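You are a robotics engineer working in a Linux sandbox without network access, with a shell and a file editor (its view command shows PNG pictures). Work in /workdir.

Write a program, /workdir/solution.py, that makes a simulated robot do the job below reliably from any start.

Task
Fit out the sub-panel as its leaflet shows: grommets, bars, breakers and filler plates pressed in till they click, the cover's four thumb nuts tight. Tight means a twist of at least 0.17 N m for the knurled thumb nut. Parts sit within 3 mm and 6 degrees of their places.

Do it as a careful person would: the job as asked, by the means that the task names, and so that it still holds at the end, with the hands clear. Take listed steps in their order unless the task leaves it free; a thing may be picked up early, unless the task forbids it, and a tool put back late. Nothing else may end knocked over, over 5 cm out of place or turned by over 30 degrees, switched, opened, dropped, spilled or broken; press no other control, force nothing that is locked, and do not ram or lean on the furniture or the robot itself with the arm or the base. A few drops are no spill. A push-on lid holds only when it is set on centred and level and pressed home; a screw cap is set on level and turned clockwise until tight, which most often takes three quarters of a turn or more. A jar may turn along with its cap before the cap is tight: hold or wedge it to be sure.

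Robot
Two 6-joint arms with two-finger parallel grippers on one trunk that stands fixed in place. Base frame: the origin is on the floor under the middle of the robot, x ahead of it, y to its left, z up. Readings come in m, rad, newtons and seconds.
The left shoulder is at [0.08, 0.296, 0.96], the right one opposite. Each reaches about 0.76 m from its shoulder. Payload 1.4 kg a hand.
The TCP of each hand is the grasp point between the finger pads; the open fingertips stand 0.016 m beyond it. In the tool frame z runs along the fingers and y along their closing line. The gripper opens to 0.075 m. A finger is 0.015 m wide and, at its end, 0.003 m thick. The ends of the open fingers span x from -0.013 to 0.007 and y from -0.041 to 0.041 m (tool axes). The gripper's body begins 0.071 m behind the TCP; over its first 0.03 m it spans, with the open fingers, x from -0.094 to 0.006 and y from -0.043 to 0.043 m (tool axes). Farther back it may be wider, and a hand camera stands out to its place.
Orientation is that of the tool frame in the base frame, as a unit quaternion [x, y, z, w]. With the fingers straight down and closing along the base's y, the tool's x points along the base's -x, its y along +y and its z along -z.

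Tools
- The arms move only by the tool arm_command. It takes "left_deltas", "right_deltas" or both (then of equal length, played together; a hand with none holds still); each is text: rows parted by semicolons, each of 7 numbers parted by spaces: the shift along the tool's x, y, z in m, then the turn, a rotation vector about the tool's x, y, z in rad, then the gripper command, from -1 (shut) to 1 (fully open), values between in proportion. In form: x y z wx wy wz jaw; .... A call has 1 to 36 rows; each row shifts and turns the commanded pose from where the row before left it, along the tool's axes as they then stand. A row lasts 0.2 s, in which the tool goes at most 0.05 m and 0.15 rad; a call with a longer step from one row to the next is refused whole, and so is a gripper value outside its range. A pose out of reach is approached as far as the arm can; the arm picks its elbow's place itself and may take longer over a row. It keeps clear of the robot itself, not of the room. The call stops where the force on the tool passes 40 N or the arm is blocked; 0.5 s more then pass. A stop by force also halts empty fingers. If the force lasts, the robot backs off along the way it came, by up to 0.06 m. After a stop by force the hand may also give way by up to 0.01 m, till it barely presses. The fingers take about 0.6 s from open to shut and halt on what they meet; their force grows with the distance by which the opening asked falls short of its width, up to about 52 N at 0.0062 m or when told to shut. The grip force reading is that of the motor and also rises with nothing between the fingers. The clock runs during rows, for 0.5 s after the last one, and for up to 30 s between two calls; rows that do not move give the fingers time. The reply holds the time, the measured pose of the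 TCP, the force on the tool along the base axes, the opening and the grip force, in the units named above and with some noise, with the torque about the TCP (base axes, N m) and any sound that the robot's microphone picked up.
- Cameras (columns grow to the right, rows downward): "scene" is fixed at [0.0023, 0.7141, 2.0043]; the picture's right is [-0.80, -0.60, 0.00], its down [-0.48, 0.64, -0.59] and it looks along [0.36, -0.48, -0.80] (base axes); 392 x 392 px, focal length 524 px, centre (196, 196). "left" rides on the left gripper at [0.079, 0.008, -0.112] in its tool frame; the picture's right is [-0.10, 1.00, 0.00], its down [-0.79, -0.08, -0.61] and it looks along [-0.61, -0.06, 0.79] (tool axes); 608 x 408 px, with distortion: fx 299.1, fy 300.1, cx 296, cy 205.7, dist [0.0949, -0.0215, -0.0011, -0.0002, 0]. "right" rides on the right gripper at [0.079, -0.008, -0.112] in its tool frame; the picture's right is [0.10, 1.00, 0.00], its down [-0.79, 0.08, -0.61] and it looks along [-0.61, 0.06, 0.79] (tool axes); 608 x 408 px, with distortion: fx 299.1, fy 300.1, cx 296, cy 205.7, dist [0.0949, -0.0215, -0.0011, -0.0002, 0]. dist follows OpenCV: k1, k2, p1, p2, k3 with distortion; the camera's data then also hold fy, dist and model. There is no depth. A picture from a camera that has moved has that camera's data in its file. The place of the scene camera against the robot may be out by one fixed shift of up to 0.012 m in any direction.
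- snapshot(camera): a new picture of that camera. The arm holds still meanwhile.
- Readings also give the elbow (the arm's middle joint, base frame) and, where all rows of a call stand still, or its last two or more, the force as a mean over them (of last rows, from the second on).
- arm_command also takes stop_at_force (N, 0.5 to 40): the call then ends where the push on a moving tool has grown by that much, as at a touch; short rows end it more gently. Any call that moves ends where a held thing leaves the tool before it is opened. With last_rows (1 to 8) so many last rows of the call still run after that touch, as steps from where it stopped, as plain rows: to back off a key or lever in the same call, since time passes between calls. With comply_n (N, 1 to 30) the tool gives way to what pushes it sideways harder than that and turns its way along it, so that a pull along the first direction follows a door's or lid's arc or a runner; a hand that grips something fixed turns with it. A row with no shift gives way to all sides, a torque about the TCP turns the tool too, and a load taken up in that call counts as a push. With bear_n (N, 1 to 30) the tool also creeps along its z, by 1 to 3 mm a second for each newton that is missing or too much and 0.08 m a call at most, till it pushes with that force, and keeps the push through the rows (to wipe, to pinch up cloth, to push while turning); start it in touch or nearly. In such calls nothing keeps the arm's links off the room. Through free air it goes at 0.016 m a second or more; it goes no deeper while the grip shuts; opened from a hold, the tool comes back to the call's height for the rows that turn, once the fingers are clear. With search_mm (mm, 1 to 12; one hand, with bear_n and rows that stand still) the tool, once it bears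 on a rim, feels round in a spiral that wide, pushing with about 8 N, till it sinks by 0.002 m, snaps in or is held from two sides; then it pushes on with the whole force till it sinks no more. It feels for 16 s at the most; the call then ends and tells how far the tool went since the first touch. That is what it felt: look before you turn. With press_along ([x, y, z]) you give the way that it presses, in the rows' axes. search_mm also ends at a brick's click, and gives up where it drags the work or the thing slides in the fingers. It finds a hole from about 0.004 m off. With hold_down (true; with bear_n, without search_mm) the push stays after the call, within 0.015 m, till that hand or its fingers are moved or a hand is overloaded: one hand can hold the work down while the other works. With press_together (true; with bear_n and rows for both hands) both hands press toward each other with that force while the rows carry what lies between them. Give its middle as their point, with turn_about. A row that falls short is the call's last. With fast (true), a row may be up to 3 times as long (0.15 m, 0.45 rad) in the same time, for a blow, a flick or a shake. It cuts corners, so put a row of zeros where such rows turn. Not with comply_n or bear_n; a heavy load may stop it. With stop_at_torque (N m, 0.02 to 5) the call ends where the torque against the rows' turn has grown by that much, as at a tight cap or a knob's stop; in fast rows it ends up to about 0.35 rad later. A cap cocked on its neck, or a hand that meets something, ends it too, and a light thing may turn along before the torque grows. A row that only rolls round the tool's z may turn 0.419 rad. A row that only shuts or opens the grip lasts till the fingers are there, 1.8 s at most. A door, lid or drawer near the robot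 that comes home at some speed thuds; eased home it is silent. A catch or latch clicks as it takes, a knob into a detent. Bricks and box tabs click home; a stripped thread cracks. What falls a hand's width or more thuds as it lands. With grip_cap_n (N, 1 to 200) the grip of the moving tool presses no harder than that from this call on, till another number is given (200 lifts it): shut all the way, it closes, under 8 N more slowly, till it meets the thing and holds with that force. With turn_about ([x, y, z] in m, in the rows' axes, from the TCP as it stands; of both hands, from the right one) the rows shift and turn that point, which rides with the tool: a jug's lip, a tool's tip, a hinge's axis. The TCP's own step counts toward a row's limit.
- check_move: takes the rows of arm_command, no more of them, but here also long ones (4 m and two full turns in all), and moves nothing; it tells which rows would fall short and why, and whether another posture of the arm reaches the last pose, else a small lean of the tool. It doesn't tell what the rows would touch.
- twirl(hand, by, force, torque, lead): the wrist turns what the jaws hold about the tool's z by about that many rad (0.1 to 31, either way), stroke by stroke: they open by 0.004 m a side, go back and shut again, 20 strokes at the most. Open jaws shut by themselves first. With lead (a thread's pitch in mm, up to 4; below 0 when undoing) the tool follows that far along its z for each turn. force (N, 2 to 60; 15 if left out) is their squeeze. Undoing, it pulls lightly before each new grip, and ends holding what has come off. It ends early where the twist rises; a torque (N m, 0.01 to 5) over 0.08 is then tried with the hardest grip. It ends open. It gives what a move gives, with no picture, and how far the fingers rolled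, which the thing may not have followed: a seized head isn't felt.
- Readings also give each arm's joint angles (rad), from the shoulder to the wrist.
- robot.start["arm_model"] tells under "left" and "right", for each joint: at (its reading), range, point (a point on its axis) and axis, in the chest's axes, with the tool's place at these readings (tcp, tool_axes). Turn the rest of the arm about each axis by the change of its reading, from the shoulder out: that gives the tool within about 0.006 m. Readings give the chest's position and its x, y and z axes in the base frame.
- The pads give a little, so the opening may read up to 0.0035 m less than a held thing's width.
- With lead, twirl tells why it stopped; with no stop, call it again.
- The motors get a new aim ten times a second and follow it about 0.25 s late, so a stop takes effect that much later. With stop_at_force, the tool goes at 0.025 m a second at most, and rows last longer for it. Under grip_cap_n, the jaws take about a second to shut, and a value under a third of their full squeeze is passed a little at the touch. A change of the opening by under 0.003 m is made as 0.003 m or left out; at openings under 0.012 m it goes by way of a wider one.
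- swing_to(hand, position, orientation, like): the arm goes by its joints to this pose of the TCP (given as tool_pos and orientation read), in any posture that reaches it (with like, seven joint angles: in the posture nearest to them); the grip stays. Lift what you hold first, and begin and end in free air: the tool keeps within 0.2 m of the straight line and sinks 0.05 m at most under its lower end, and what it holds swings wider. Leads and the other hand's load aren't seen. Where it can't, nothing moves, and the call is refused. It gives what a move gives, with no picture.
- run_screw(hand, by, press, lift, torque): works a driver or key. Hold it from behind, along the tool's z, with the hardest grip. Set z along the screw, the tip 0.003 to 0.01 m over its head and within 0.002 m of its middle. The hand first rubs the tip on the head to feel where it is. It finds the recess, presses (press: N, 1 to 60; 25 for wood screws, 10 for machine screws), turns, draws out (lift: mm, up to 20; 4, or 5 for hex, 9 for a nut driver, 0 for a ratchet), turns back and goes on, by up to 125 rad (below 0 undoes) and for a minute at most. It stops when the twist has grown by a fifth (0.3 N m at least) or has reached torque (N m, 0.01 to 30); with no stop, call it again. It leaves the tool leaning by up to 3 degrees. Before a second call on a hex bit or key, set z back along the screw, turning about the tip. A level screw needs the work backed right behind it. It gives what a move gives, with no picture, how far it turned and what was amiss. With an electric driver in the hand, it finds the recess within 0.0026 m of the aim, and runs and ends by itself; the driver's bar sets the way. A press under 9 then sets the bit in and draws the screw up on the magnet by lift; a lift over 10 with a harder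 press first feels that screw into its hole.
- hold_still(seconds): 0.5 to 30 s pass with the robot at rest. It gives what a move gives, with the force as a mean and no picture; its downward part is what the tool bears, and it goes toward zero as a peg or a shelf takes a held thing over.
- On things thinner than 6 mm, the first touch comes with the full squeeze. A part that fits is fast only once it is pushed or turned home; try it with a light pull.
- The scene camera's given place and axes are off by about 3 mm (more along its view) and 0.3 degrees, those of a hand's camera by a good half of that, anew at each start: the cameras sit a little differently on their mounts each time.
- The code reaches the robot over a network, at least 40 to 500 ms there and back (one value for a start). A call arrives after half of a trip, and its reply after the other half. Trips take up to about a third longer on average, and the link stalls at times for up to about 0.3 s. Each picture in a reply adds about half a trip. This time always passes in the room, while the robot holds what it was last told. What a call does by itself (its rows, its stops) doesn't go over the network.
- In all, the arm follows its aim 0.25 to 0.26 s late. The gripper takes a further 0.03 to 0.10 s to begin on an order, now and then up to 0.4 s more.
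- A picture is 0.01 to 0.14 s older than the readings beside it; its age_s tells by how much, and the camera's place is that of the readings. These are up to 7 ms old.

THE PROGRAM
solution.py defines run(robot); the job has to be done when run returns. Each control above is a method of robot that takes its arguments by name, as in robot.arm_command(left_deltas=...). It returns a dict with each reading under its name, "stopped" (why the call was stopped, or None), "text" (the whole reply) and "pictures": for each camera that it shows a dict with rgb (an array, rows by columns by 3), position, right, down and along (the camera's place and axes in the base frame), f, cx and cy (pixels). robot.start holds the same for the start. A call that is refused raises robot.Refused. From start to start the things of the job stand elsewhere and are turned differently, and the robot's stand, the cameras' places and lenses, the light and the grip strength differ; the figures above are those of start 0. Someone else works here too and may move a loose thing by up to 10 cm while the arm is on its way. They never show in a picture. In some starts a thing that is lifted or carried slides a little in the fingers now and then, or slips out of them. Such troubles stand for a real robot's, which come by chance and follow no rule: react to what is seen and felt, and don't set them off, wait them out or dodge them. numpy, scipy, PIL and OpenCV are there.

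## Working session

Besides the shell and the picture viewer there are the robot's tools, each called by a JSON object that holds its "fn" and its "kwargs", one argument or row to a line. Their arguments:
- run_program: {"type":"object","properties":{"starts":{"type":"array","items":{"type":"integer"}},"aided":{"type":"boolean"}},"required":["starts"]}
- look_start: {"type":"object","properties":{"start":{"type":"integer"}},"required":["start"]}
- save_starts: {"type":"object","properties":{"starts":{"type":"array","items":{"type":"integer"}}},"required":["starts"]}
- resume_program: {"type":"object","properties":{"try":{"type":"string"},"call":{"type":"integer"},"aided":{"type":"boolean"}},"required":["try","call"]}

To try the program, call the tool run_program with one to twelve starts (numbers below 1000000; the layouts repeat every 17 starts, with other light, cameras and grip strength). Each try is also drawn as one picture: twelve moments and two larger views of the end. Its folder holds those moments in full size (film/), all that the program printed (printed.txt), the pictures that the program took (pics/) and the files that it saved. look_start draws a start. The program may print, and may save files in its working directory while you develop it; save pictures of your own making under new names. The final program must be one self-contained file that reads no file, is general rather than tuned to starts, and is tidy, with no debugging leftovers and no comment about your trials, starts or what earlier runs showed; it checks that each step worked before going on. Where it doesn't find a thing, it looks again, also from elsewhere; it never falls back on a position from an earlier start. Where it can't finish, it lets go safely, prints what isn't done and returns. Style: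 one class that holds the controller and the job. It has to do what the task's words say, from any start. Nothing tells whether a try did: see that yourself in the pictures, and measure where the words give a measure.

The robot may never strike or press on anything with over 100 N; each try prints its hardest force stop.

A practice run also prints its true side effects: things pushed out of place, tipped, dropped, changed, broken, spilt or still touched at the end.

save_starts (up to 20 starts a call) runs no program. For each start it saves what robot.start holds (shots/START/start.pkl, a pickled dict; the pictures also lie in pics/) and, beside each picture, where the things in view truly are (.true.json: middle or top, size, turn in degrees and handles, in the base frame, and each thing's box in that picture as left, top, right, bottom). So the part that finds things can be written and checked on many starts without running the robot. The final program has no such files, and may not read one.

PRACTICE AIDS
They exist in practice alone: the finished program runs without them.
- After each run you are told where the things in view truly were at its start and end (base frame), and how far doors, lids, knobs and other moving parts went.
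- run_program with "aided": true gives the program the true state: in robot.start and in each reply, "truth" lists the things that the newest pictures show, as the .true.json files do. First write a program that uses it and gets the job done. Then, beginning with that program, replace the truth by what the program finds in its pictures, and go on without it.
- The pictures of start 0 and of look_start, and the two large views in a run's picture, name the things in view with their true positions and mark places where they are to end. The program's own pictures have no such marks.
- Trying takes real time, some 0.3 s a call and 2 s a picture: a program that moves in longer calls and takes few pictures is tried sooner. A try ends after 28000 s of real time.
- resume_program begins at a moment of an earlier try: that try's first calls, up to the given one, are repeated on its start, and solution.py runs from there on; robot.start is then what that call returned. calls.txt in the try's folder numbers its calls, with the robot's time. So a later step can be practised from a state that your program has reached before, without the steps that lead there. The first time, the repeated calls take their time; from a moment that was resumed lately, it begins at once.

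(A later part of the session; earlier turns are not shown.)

```bash
cd /workdir; wc -l src/* tools/*
```

```text
   169 src/a_geom.py
   313 src/b_vision.py
    73 src/c_models.py
   182 src/d_parts.py
   143 src/e_job.py
   162 src/f_motion.py
   131 src/g_find.py
   110 src/h_plan.py
   171 src/i_act.py
    80 src/j_seat.py
    51 tools/arm.py
    33 tools/ba.py
    36 tools/ba2.py
    51 tools/base.py
    35 tools/base2.py
     5 tools/build.py
     6 tools/cal3.py
    20 tools/cal4.py
    50 tools/calfit.py
    12 tools/crop.py
    42 tools/dbg.py
    58 tools/dev.py
    41 tools/exp.py
    23 tools/hm.py
    29 tools/hm2.py
    14 tools/hm3.py
     9 tools/hm4.py
    42 tools/hm5.py
    21 tools/k1.py
    20 tools/k2.py
    26 tools/k3.py
    31 tools/kin.py
     3 tools/lg
    13 tools/mont.py
    22 tools/p1.py
    65 tools/pm.py
     5 tools/show.py
    28 tools/t1.py
    21 tools/t10.py
    16 tools/t11.py
     7 tools/t12.py
     7 tools/t2.py
    14 tools/t3.py
    25 tools/t4.py
    21 tools/t5.py
     7 tools/t6.py
     8 tools/t7.py
    16 tools/t8.py
    17 tools/t9.py
    44 tools/tune.py
   182 tools/vis.py
    25 tools/x1.py
    36 tools/x2.py
    17 tools/x3.py
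  2788 total
```

```bash
cd /workdir; cat src/a_geom.py src/b_vision.py
```

```text
"""Fit out the sub-panel: grommets, bars, breakers, cover, thumb nuts and filler plates.

Everything is found by fitting solid models to the hand cameras' pictures. The panel also serves as the
target on which the arms' readings are calibrated. Poses are 4 x 4 matrices in metres; models are drawn in mm.
"""
from functools import lru_cache
from types import SimpleNamespace as NS

import cv2
import numpy as np
from scipy.spatial import ConvexHull
from scipy.spatial.transform import Rotation

# ---------------------------------------------------------------- poses

X, Y, Z = 0, 1, 2
UP = np.array([0.0, 0.0, 1.0])


def frame(shift=(0, 0, 0), turn=(0, 0, 0)):
    shift, turn = np.broadcast_arrays(np.asarray(shift, float), np.asarray(turn, float))
    T = np.zeros(shift.shape[:-1] + (4, 4))
    T[..., :3, :3] = Rotation.from_rotvec(turn.reshape(-1, 3).copy()).as_matrix().reshape(T[..., :3, :3].shape)
    T[..., :3, 3], T[..., 3, 3] = shift, 1
    return T


def about(axis, angle):
    angle = np.asarray(angle, float)
    T = np.zeros(angle.shape + (4, 4))
    i, j = (axis + 1) % 3, (axis + 2) % 3
    T[..., axis, axis] = T[..., 3, 3] = 1
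    T[..., i, i] = T[..., j, j] = np.cos(angle)
    T[..., j, i] = np.sin(angle)
    T[..., i, j] = -T[..., j, i]
    return T


def inv(T):
    out = np.zeros_like(T)
    out[..., :3, :3] = np.swapaxes(T[..., :3, :3], -1, -2)
    out[..., :3, 3] = -(out[..., :3, :3] @ T[..., :3, 3:])[..., 0]
    out[..., 3, 3] = 1
    return out


def put(T, points):
    """Points (n, 3) carried by one pose or by each of a stack of poses; one point by one pose."""
    points = np.asarray(points, float)
    shift = T[..., :3, 3] if points.ndim == 1 else T[..., None, :3, 3]
    return points @ np.swapaxes(T[..., :3, :3], -1, -2) + shift


def twist(T):
    """A pose as its shift and rotation vector."""
    turn = Rotation.from_matrix(T[..., :3, :3].reshape(-1, 3, 3)).as_rotvec()
    return np.concatenate([T[..., :3, 3], turn.reshape(T.shape[:-2] + (3,))], -1)


def untwist(v):
    return frame(v[..., :3], v[..., 3:])


def flat_poses(rows, height):
    """Level poses from rows of x, y and yaw."""
    T = about(Z, rows[..., 2])
    T[..., :2, 3], T[..., Z, 3] = rows[..., :2], height
    return T


def lifted(T, height):
    return frame(np.multiply.outer(height, UP)) @ T


def aimed(at, heading, lean, roll=0):
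    """A tool pose with the fingers leaning from straight down toward a heading."""
    return frame(at) @ about(Z, heading) @ about(Y, np.pi - lean) @ about(Z, roll)


def norm(v):
    return np.linalg.norm(v, axis=-1)


def grid(*axes):
    return np.stack(np.meshgrid(*axes, indexing='ij'), -1).reshape(-1, len(axes))


def settle_fit(misses, x, trusted):
    """Robust least squares for a nearly linear problem; the first `trusted` misses are never outliers."""
    for _ in range(2):
        r = misses(x)
        J = np.array([misses(x + d) - r for d in 1e-5 * np.eye(len(x))]).T * 1e5
        w = np.ones(len(r))
        for _ in range(8):
            d = -np.linalg.solve(J.T @ (J * w[:, None]), J.T @ (w * r))
            w[trusted:] = 1 / (1 + ((r + J @ d)[trusted:] / 2.5) ** 2)
        x = x + d
    return x


# ---------------------------------------------------------------- the arm

AXES = (Z, Y, Y, Y, X, Z)
JOINTS = [0, 1, 3, 4, 5, 6]
MASSES = ((1, (0, 0, 0.13), 1.2), (2, (-0.04, 0, 0.12), 0.9), (3, (0, 0, 0.04), 0.4), (4, (0, 0, 0.02), 0.4),
          (5, (0, 0, 0.07), 0.6))


def arm_geometry(model, chest):
    """Links and limits of an arm, with its joints counted from the upright posture."""
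    at, axis, point, limits = (np.array(model[key])[JOINTS] for key in ('at', 'axis', 'point', 'range'))
    side = np.sign(axis[0, Z])
    sign, zero = np.array([side, 1, 1, 1, side, side]), np.array([0, 0, 0, 0, np.pi / 2, 0])
    q = (at - zero) * sign
    point = np.vstack([point, model['tcp']]) + chest
    point[4] = point[5] = point[5] + axis[5] * ((point[4] - point[5]) @ axis[5])
    links, T = [], np.eye(4)
    for i in range(7):
        links.append(put(inv(T), point[i]))
        T = T @ frame(links[-1]) @ (about(AXES[i], q[i]) if i < 6 else np.eye(4))
    limits = np.sort((limits - zero[:, None]) * sign[:, None], 1)
    return NS(links=np.array(links), shifts=frame(links), limits=limits, sign=sign, zero=zero)


def link_frames(arm, q):
    T, out = np.eye(4), []
    for i in range(6):
        T = T @ arm.shifts[i] @ about(AXES[i], q[..., i])
        out.append(T)
    return out + [T @ arm.shifts[6]]


def forward(arm, q):
    return link_frames(arm, q)[6]


def inverse(arm, T):
    L, R = arm.links, T[..., :3, :3]
    wrist = T[..., :3, 3] - R @ L[6] - L[0]
    q0 = np.arctan2(wrist[..., Y], wrist[..., X])
    M = about(Z, -q0)[..., :3, :3] @ R
    pitch = np.arctan2(M[..., 0, 2], M[..., 2, 2]) % (2 * np.pi)
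    r = np.hypot(wrist[..., X], wrist[..., Y]) - L[1, X] - L[4, Z] * np.sin(pitch)
    h = wrist[..., Z] - L[1, Z] - L[4, Z] * np.cos(pitch)
    upper, fore = L[2, Z], np.hypot(L[3, X], L[3, Z])
    elbow = np.arccos(((r * r + h * h - upper ** 2 - fore ** 2) / (2 * upper * fore)).clip(-1, 1))
    q1 = np.arctan2(r, h) - np.arctan2(fore * np.sin(elbow), upper + fore * np.cos(elbow))
    q2 = elbow + np.arctan2(-L[3, X], L[3, Z])
    return np.stack([q0, q1, q2, pitch - q1 - q2, -np.arcsin(M[..., 1, 2].clip(-1, 1)),
                     np.arctan2(M[..., 1, 0], M[..., 1, 1])], -1)


def slack(arm, q):
    """How far a posture is from the joints' limits and from a stretched elbow."""
    return np.minimum(np.minimum(q - arm.limits[:, 0], arm.limits[:, 1] - q).min(-1), q[..., 2] - 0.45)


def sag(arm, q):
    """What the joints give under the arm's weight, unseen by the motors."""
    F = link_frames(arm, q)
    torque = np.zeros(q.shape)
    for j in (3, 4):
        for link, centre, mass in MASSES:
            if link >= j:
                lever = F[link][..., :3, :3] @ np.array(centre) + F[link][..., :3, 3] - F[j][..., :3, 3]
                torque[..., j] -= (np.cross(lever, 9.81 * mass * UP) * F[j][..., :3, AXES[j]]).sum(-1)
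    return np.array([0, 0, 0, 0.009, 0, 0]) * torque + np.array([0, 0, 0, 0.002, 0.004, 0]) * np.tanh(torque / 0.1)


# ---------------------------------------------------------------- solid models and their fit to pictures

PAINTS = dict(wood=(165, 130, 92), board=(140, 100, 50), steel=(128, 128, 130), black=(48, 45, 42), hole=(40, 28, 16),
              copper=(215, 120, 65), white=(205, 198, 185), metal=(175, 172, 166), green=(40, 120, 50),
              red=(190, 45, 40), blue=(45, 85, 175), brass=(200, 155, 50), yellow=(215, 160, 25), hand=(55, 53, 50))
PAINT = {name: i for i, name in enumerate(PAINTS)}
COLOURS = [PAINT[name] for name in ('green', 'red', 'blue', 'yellow', 'copper')]
TINT = np.log(np.array(list(PAINTS.values()), float) + 20)
OPPONENT = np.array([[1 / 3, 1 / 3, 1 / 3], [0.9, -0.9, 0], [0.45, 0.45, -0.9]])


def solid(paint, corners, step=2.5, edges=True):
    """A convex solid, with marks spread along its edges."""
    pts = np.array(corners, float) / 1000
    hull = ConvexHull(pts)
    planes, face = np.unique(np.round(hull.equations, 6) + 0.0, axis=0, return_inverse=True)
    marks = []
    for i, neighbours in enumerate(hull.neighbors if edges else []):
        for j in neighbours:
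            if i < j and face[i] != face[j]:
                a, b = pts[list(set(hull.simplices[i]) & set(hull.simplices[j]))]
                count = max(1, round(norm(b - a) * 1000 / step))
                for t in (np.arange(count) + 0.5) / count:
                    marks.append([*(a + t * (b - a)), *(b - a) / norm(b - a), *planes[face[i], :3], *planes[face[j], :3]])
    low, high = pts.min(0), pts.max(0)
    return NS(paint=PAINT[paint], planes=planes, pts=pts, faces=pts[hull.simplices], normals=hull.equations[:, :3],
              low=low, high=high, radius=norm(pts - (low + high) / 2).max(), marks=np.array(marks).reshape(-1, 12))


def box(paint, x, y, z, **options):
    """x and y are spans, or lengths about zero."""
    x, y = [(-v / 2, v / 2) if np.isscalar(v) else v for v in (x, y)]
    return solid(paint, grid(x, y, z), **options)


def rod(paint, at, diameter, span, axis=Z, sides=16, **options):
    angle = (np.arange(sides) + 0.5) * 2 * np.pi / sides
    radius = np.resize(diameter, 2) / 2 / np.cos(np.pi / sides) ** 0.67
    pts = np.array([(at[0] + r * np.cos(a), at[1] + r * np.sin(a), h) for a in angle for r, h in zip(radius, span)])
    return solid(paint, pts[:, {Z: [0, 1, 2], Y: [0, 2, 1]}[axis]], **options)


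def shape(solids):
    low, high = np.min([s.low for s in solids], 0), np.max([s.high for s in solids], 0)
    return NS(solids=solids, marks=np.vstack([s.marks for s in solids]), low=low, high=high, corners=grid(*zip(low, high)),
              owner=np.concatenate([np.full(len(s.marks), i) for i, s in enumerate(solids)]),
              mids=np.array([(s.low + s.high) / 2 for s in solids]), radii=np.array([s.radius for s in solids]))


def shell(solids, spacing):
    """Points all over the surface of some solids."""
    pts = [s.pts for s in solids]
    for corners in np.vstack([s.faces for s in solids]):
        n = int(np.ceil(2 * norm(corners - np.roll(corners, 1, 0)).max() / spacing))
        share = grid(np.arange(n + 1), np.arange(n + 1)) / n
        pts.append(corners[0] + share[share.sum(1) <= 1] @ (corners[1:] - corners[0]))
    pts = np.vstack(pts)
    return pts[np.unique(np.round(pts / spacing), axis=0, return_index=True)[1]]


def gaps(things, pts, far=0.02):
    """How far each point is from the nearest of a list of (shape, pose); below zero inside one."""
    flat = pts.reshape(-1, 3)
    out, low, high = np.full(len(flat), far), flat.min(0, initial=9) - far, flat.max(0, initial=-9) + far
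    for model, T in things:
        corners = put(T, model.corners)
        if (corners.min(0) < high).all() and (corners.max(0) > low).all():
            local = put(inv(T), flat)
            near = np.flatnonzero(((local > model.low - far) & (local < model.high + far)).all(1))
            local = local[near].T
            out[near] = np.min([out[near]] + [(s.planes[:, :3] @ local + s.planes[:, 3:]).max(0)
                                              for s in model.solids if s.high[Z] - s.low[Z] > 2e-4], 0)
    return out.reshape(pts.shape[:-1])


def cast(scene, rays):
    """The nearest hit of each camera ray on a list of (shape, pose in the camera's frame)."""
    n = len(rays)
    hit = NS(depth=np.full(n, 9.0), thing=np.full(n, -1), solid=np.full(n, -1), paint=np.full(n, -1),
             normal=np.zeros((n, 3)))
    length2 = (rays ** 2).sum(1)
    for k, (model, T) in enumerate(scene):
        eye, local = -T[:3, 3] @ T[:3, :3], rays @ T[:3, :3]
        rel = model.mids - eye
        near = (rel ** 2).sum(1)[:, None] - np.maximum(rel @ local.T, 0) ** 2 / length2 < model.radii[:, None] ** 2
        for i in np.flatnonzero(near.any(1)):
            s, idx = model.solids[i], np.flatnonzero(near[i])
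            slope = s.planes[:, :3] @ local[idx].T + 1e-12
            t = -(s.planes[:, :3] @ eye + s.planes[:, 3])[:, None] / slope
            enter = np.where(slope < 0, t, -9)
            first = enter.max(0)
            ok = (first < np.where(slope > 0, t, 9).min(0)) & (first > 0) & (first < hit.depth[idx])
            if ok.any():
                idx = idx[ok]
                hit.depth[idx], hit.thing[idx], hit.solid[idx], hit.paint[idx] = first[ok], k, i, s.paint
                hit.normal[idx] = s.planes[enter[:, ok].argmax(0), :3] @ T[:3, :3].T
    return hit


def develop(picture):
    """A picture freed of its distortion, with the camera's pose as it was read."""
    (h, w), f, centre = picture['rgb'].shape[:2], picture['f'], np.array([picture['cx'], picture['cy']])
    lens = np.array([[f, 0, centre[0]], [0, picture.get('fy', f), centre[1]], [0, 0, 1]])
    f *= 1.06
    ideal = np.array([[f, 0, centre[0]], [0, f, centre[1]], [0, 0, 1]])
    distortion = np.array(picture.get('dist', np.zeros(5)), float)
    mx, my = cv2.initUndistortRectifyMap(lens, distortion, None, ideal, (w, h), cv2.CV_32FC1)
    rgb = cv2.remap(picture['rgb'].astype(np.float32), mx, my, cv2.INTER_CUBIC, borderMode=cv2.BORDER_REPLICATE)
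    axes = Rotation.from_matrix(np.array([picture[key] for key in ('right', 'down', 'along')]).T)
    return NS(log=np.log(cv2.GaussianBlur(rgb.clip(0, 255), (0, 0), 0.8) + 20), f=f, centre=centre, size=np.array([w, h]),
              rgb=rgb.clip(0, 255).astype(np.uint8),  #dbg
              valid=(mx > 1) & (mx < w - 2) & (my > 3) & (my < h - 2), read=frame(picture['position'], axes.as_rotvec()))


def pixels(view, P):
    return P[..., :2] / np.maximum(P[..., 2:], 1e-3) * view.f + view.centre


def rays_at(view, uv):
    return np.c_[(uv - view.centre) / view.f, np.ones(len(uv))]


def sample(image, uv):
    flat = np.asarray(uv, np.float32).reshape(-1, 2)
    where = np.vstack([flat, np.zeros((256 - len(flat) % 256, 2), np.float32)]).reshape(-1, 256, 2)
    out = cv2.remap(image, where, None, cv2.INTER_LINEAR, borderMode=cv2.BORDER_REPLICATE)
    return out.reshape(-1, *image.shape[2:])[:len(flat)].reshape(*uv.shape[:-1], *image.shape[2:])


def outline(view, model, T, others=()):
    """The edge marks of a model that the camera can see, with the colour step expected across each."""
    m, R = model.marks, T[:3, :3]
    P = put(T, m[:, :3])
    front_a, front_b = (m[:, 6:9] @ R.T * P).sum(1) < 0, (m[:, 9:] @ R.T * P).sum(1) < 0
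    smooth = (m[:, 6:9] * m[:, 9:]).sum(1) > 0.85
    uv = pixels(view, P)
    inside = (P[:, Z] > 0.02) & (uv > 3).all(1) & (uv < view.size - 4).all(1)
    idx = np.flatnonzero(np.where(smooth, front_a != front_b, front_a | front_b) & inside)
    idx = idx[view.valid[uv[idx, 1].astype(int), uv[idx, 0].astype(int)]]
    P, uv = P[idx], uv[idx]
    along = pixels(view, P + m[idx, 3:6] @ R.T * 1e-3) - uv
    span = norm(along) + 1e-9
    normal = along[:, ::-1] * (-1, 1) / span[:, None]
    hit = cast([(model, T), *others], rays_at(view, np.vstack([uv + normal * d for d in (-0.15, 0.15, -2, 2)])))
    thing, owner, depth, paint, face = (a.reshape(4, len(idx), *a.shape[1:])
                                        for a in (hit.thing, hit.solid, hit.depth, hit.paint, hit.normal))
    before = depth < P[:, Z] - 0.002
    own = ((thing[:2] == 0) & (owner[:2] == model.owner[idx]) & (np.abs(depth[:2] - P[:, Z]) < 0.002)).any(0)
    covered = before[:2].any(0) | ((thing[2:] != 0) & before[2:]).any(0)
    differs = (paint[2] != paint[3]) | ((face[2] * face[3]).sum(1) < 0.8) | (np.abs(depth[2] - depth[3]) > 0.012)
    clean = (paint[0] == paint[2]) & (paint[1] == paint[3])
    keep = own & ~covered & differs & clean & (span > 0.25e-3 * view.f / P[:, Z])
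    step = np.where((paint[2:] >= 0).all(0)[:, None], TINT[paint[3]] - TINT[paint[2]], 0) @ OPPONENT.T
    return NS(idx=idx[keep], pts=m[idx[keep], :3], normal=normal[keep], step=step[keep], uv=uv[keep])


def matches(view, marks, uv, reach):
    """For each mark: how far across its edge the picture's edge lies, and how sure that is."""
    t = np.arange(-reach - 1.5, reach + 1.6, 0.5)
    profile = sample(view.log, uv[:, None] + marks.normal[:, None] * t[:, None]) @ OPPONENT.T
    slope, t = profile[:, 2:] - profile[:, :-2], t[1:-1]
    size = norm(marks.step)[:, None]
    signed = np.maximum((slope * (marks.step / (size + 1e-9))[:, None]).sum(2), 0)
    r = np.where(size > 0.45, signed, np.abs(slope[..., 0]))
    peak = (r[:, 1:-1] >= r[:, :-2]) & (r[:, 1:-1] > r[:, 2:])
    merit = peak * np.sqrt(r[:, 1:-1]) * np.exp(-0.5 * (t[1:-1] / (0.8 * reach)) ** 2)
    k, found = merit.argmax(1) + 1, merit.max(1) > 0
    a, b, c = (r[np.arange(len(k)), k + d] for d in (-1, 0, 1))
    offset = t[k] + 0.25 * (a - c) / np.minimum(a - 2 * b + c, -1e-6)
    return found * offset, found * b ** 2 / (b ** 2 + 0.04 ** 2)


def jacobian(view, T, marks):
    """Pixels across each edge per small shift and turn of the model in its own axes."""
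    P = put(T, marks.pts)
    g = np.c_[marks.normal, -(marks.normal * P[:, :2]).sum(1) / P[:, Z]] * (view.f / P[:, 2:]) @ T[:3, :3]
    return np.c_[g, np.cross(marks.pts, g)]


def fit(view, model, T, others=(), prior=None, reaches=(8, 5, 3, 2, 1.5), centre=None):
    """Draw a model's pose in the camera's frame onto the picture's edges; None if too little of it shows."""
    prior = stiffness(0.02, 0.2) if prior is None else prior
    back = inv(T if centre is None else centre)
    for reach in reaches:
        marks = outline(view, model, T, others)
        if len(marks.idx) < 10:
            return None
        for _ in range(3):
            offset, sure = matches(view, marks, pixels(view, put(T, marks.pts)), reach)
            J, away, d = jacobian(view, T, marks), twist(back @ T), np.zeros(6)
            for scale in (reach, reach / 2, reach / 3):
                w = sure / (1 + ((offset - J @ d) / scale) ** 2) ** 2 / 4
                info = J.T @ (J * w[:, None])
                d = np.linalg.solve(info + prior, J.T @ (w * offset) - prior @ away)
            T = T @ untwist(d)
    good = sure * np.exp(-0.5 * ((offset - J @ d) / 0.7) ** 2)
    return NS(T=T, info=info, score=good.mean(), count=len(good), marks=marks, good=good)


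def stiffness(shift, turn, at=np.eye(4)):
    """The information matrix of a pose that is known to within these spreads at a frame that it carries."""
    carry = np.kron(np.eye(2), at[:3, :3].T) @ np.block([[np.eye(3), np.cross(at[:3, 3], np.eye(3))], [np.zeros((3, 3)), np.eye(3)]])
    return carry.T @ np.diag(1 / np.r_[np.resize(shift, 3), np.resize(turn, 3)] ** 2) @ carry


# Lightness, warmth and greenness of each paint against the table's wood, and their spreads.
LOOKS = dict(wood=((-0.05, 0, 0), (0.22, 0.06, 0.015)), board=((-0.34, 0.12, 0.02), (0.2, 0.07, 0.017)),
             steel=((-0.1, -0.33, -0.025), (0.34, 0.08, 0.013)), black=((-0.55, -0.32, -0.022), (0.42, 0.1, 0.013)),
             hole=((-1.3, 0.1, -0.01), (0.25, 0.15, 0.035)), copper=((-0.1, 0.35, -0.06), (0.35, 0.18, 0.035)),
             white=((0.35, -0.28, -0.013), (0.22, 0.07, 0.012)), metal=((0.2, -0.33, -0.02), (0.28, 0.07, 0.012)),
             green=((-0.35, -0.36, 0.35), (0.45, 0.13, 0.11)), red=((-0.2, 0.42, -0.35), (0.45, 0.26, 0.11)),
             blue=((-0.15, -0.97, -0.08), (0.4, 0.25, 0.035)), brass=((0, 0.37, 0.16), (0.4, 0.12, 0.05)),
             yellow=((0, 0.55, 0.23), (0.27, 0.22, 0.08)), hand=((-0.8, -0.2, -0.02), (0.25, 0.09, 0.015)))
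COARSE = 2


def coarse_pixels(view):
    return grid(np.arange(0, view.size[1], COARSE), np.arange(0, view.size[0], COARSE))[:, ::-1].astype(float)


def rate_paints(view):
    """How well each paint suits each pixel of a coarse grid; the table in the picture sets the white balance."""
    features = view.log[::COARSE, ::COARSE] @ np.array([[1 / 3, 1, -0.5], [1 / 3, 0, 1], [1 / 3, -1, -0.5]])
    rays = rays_at(view, coarse_pixels(view)) @ view.pose[:3, :3].T
    spot = view.pose[:3, 3] + rays * ((TABLE_Z - view.pose[Z, 3]) / np.minimum(rays[:, 2:], -1e-3))
    near = (np.abs(spot[:, :2] - (0.45, 0)) < (0.3, 0.55)).all(1).reshape(features.shape[:2])
    seen = features[near & view.valid[::COARSE, ::COARSE]]
    wood = np.array([4.9, 0.38, 0.03])
    for spread in ((1, 0.12, 0.05), (1, 0.1, 0.04), (0.5, 0.08, 0.03), (0.5, 0.06, 0.02), (0.4, 0.05, 0.02)):
        w = np.exp(-0.5 * (((seen - wood) / spread) ** 2).sum(1))
        wood = (w @ seen + wood) / (w.sum() + 1)
    view.features, view.wood = features - wood, wood  #dbg
    mean, spread = np.array([LOOKS[name] for name in PAINTS], np.float32).transpose(1, 0, 2)
    off = (((features - wood).astype(np.float32)[..., None, :] - mean) / spread) ** 2
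    suits = -2.5 * np.log1p(off.sum(-1) / 4) - 0.3 * np.log(spread.prod(1))
    return np.maximum(suits - suits.max(-1, keepdims=True), -4)


def speckles(model, count):
    """Points spread over a model's open surface: place, normal, paint and the area that each stands for."""
    random, rows = np.random.default_rng(0), []
    areas = [norm(np.cross(s.faces[:, 1] - s.faces[:, 0], s.faces[:, 2] - s.faces[:, 0])) / 2 for s in model.solids]
    worth = [4 if s.paint in COLOURS else 1 for s in model.solids]
    for s, area, k in zip(model.solids, areas, worth):
        n = int(np.ceil(count * k * area.sum() / sum(a.sum() for a in areas)))
        which = np.searchsorted(np.cumsum(area) / area.sum(), (np.arange(n) + 0.5) / n)
        pts = np.einsum('nk,nki->ni', random.dirichlet((1, 1, 1), n), s.faces[which])
        above = pts + s.normals[which] * 4e-4
        free = np.all([(above @ o.planes[:, :3].T + o.planes[:, 3]).max(1) > 0 for o in model.solids], 0)
        rows.append(np.c_[pts, s.normals[which], np.full(n, s.paint), np.full(n, area.sum() / n)][free])
    return np.vstack(rows)


def explain(view, scene, afresh=True):
    """Note on a view's coarse grid the paint and depth that the known things (shape, pose) account for."""
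    size = view.suits.shape[:2]
    if afresh:
        view.depth, view.paint = 9.0 * view.valid[::COARSE, ::COARSE], np.zeros(size, int)
        view.depth[[0, -1]] = view.depth[:, [0, -1]] = 0
        view.gain = view.suits - view.suits[..., :1]
    for model, T in scene:
        T = inv(view.pose) @ T
        corners = put(T, model.corners)
        uv = pixels(view, corners) / COARSE if corners[:, Z].min() > 0.01 else np.array([(0, 0), view.size])
        (u0, v0), (u1, v1) = (np.clip(limit, 0, size[::-1]).astype(int) for limit in (uv.min(0), uv.max(0) + 2))
        v, u = grid(np.arange(v0, v1), np.arange(u0, u1)).T
        hit = cast([(model, T)], rays_at(view, np.c_[u, v] * COARSE))
        near = (hit.thing >= 0) & (hit.depth < view.depth[v, u])
        v, u, paint = v[near], u[near], hit.paint[near]
        view.depth[v, u], view.paint[v, u] = hit.depth[near], paint
        view.gain[v, u] = view.suits[v, u] - view.suits[v, u, paint][:, None]


def gains(view, dots, poses):
    """For each pose: how much better the picture is explained with the thing there, and the pixels seen."""
    T = (inv(view.pose) @ poses).astype(np.float32)
    dots = dots.astype(np.float32)
    P = T[:, :3, :3] @ dots[:, :3].T + T[:, :3, 3:]
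    facing = -(np.einsum('nji,nj->ni', T[:, :3, :3], T[:, :3, 3]) @ dots[:, 3:6].T + (dots[:, :3] * dots[:, 3:6]).sum(1))
    depth = np.maximum(P[:, Z], 0.01)
    u, v = (((P[:, i] / depth * view.f + view.centre[i]) / COARSE + 0.5).clip(0, view.depth.shape[1 - i] - 1).astype(int)
            for i in (X, Y))
    area = np.maximum(facing, 0) * dots[:, 7] * view.f ** 2 / depth ** 3 * (depth < view.depth[v, u] + 0.003)
    return (area * view.gain[v, u, dots[:, 6].astype(int)]).sum(1), area.sum(1)


def edge_gains(view, marks, poses, blur):
    """For each pose in the camera's frame: how much of the expected edges the picture shows there."""
    soft = cv2.GaussianBlur(view.log, (0, 0), blur) @ OPPONENT.T.astype(np.float32)
    use = np.arange(len(marks.idx))[::len(marks.idx) // 200 + 1]
    size, uv = norm(marks.step[use]), pixels(view, put(poses, marks.pts[use]))
    step = sample(soft, uv + blur * marks.normal[use]) - sample(soft, uv - blur * marks.normal[use])
    agree = np.where(size > 0.45, (step * marks.step[use]).sum(-1) / (size + 1e-9), np.abs(step[..., 0]))
    return np.sqrt((agree * sample(view.valid.astype(np.float32), uv)).clip(0, 0.25)).sum(-1) / max(len(use), 1)


def seek(view, model, T, others, prior):
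    """Like fit, for a pose that may be as far off as the prior allows: the best of several starts."""
    marks, random = outline(view, model, T, others), np.random.default_rng(0)
    if len(marks.idx) < 10:
        return None
    spread = np.linalg.cholesky(np.linalg.inv(prior))
    draws = random.normal(size=(1500, 6))
    for blur, size in ((3, 0.3), (2, 0.12), (1.2, 0)):
        merit = edge_gains(view, marks, T @ untwist(draws @ spread.T), blur) - 0.002 * (draws ** 2).sum(1)
        spots, best = pixels(view, put(T @ untwist(draws @ spread.T), marks.pts[::len(marks.pts) // 8])), []
        for _ in range(12 if size else 3):
            best.append(merit.argmax())
            merit[norm(spots - spots[best[-1]]).mean(1) < 1.2 * blur + 1] = -9
        draws = (draws[best][:, None] + size * random.normal(size=(len(best), 60 if size else 1, 6))).reshape(-1, 6)
    fits = [fit(view, model, start, others, prior, (4, 2.5, 1.5, 1.5), T) for start in [T, *(T @ untwist(draws @ spread.T))]]
    return max(filter(None, fits), key=lambda found: found.score * found.count ** 0.3, default=None)
```

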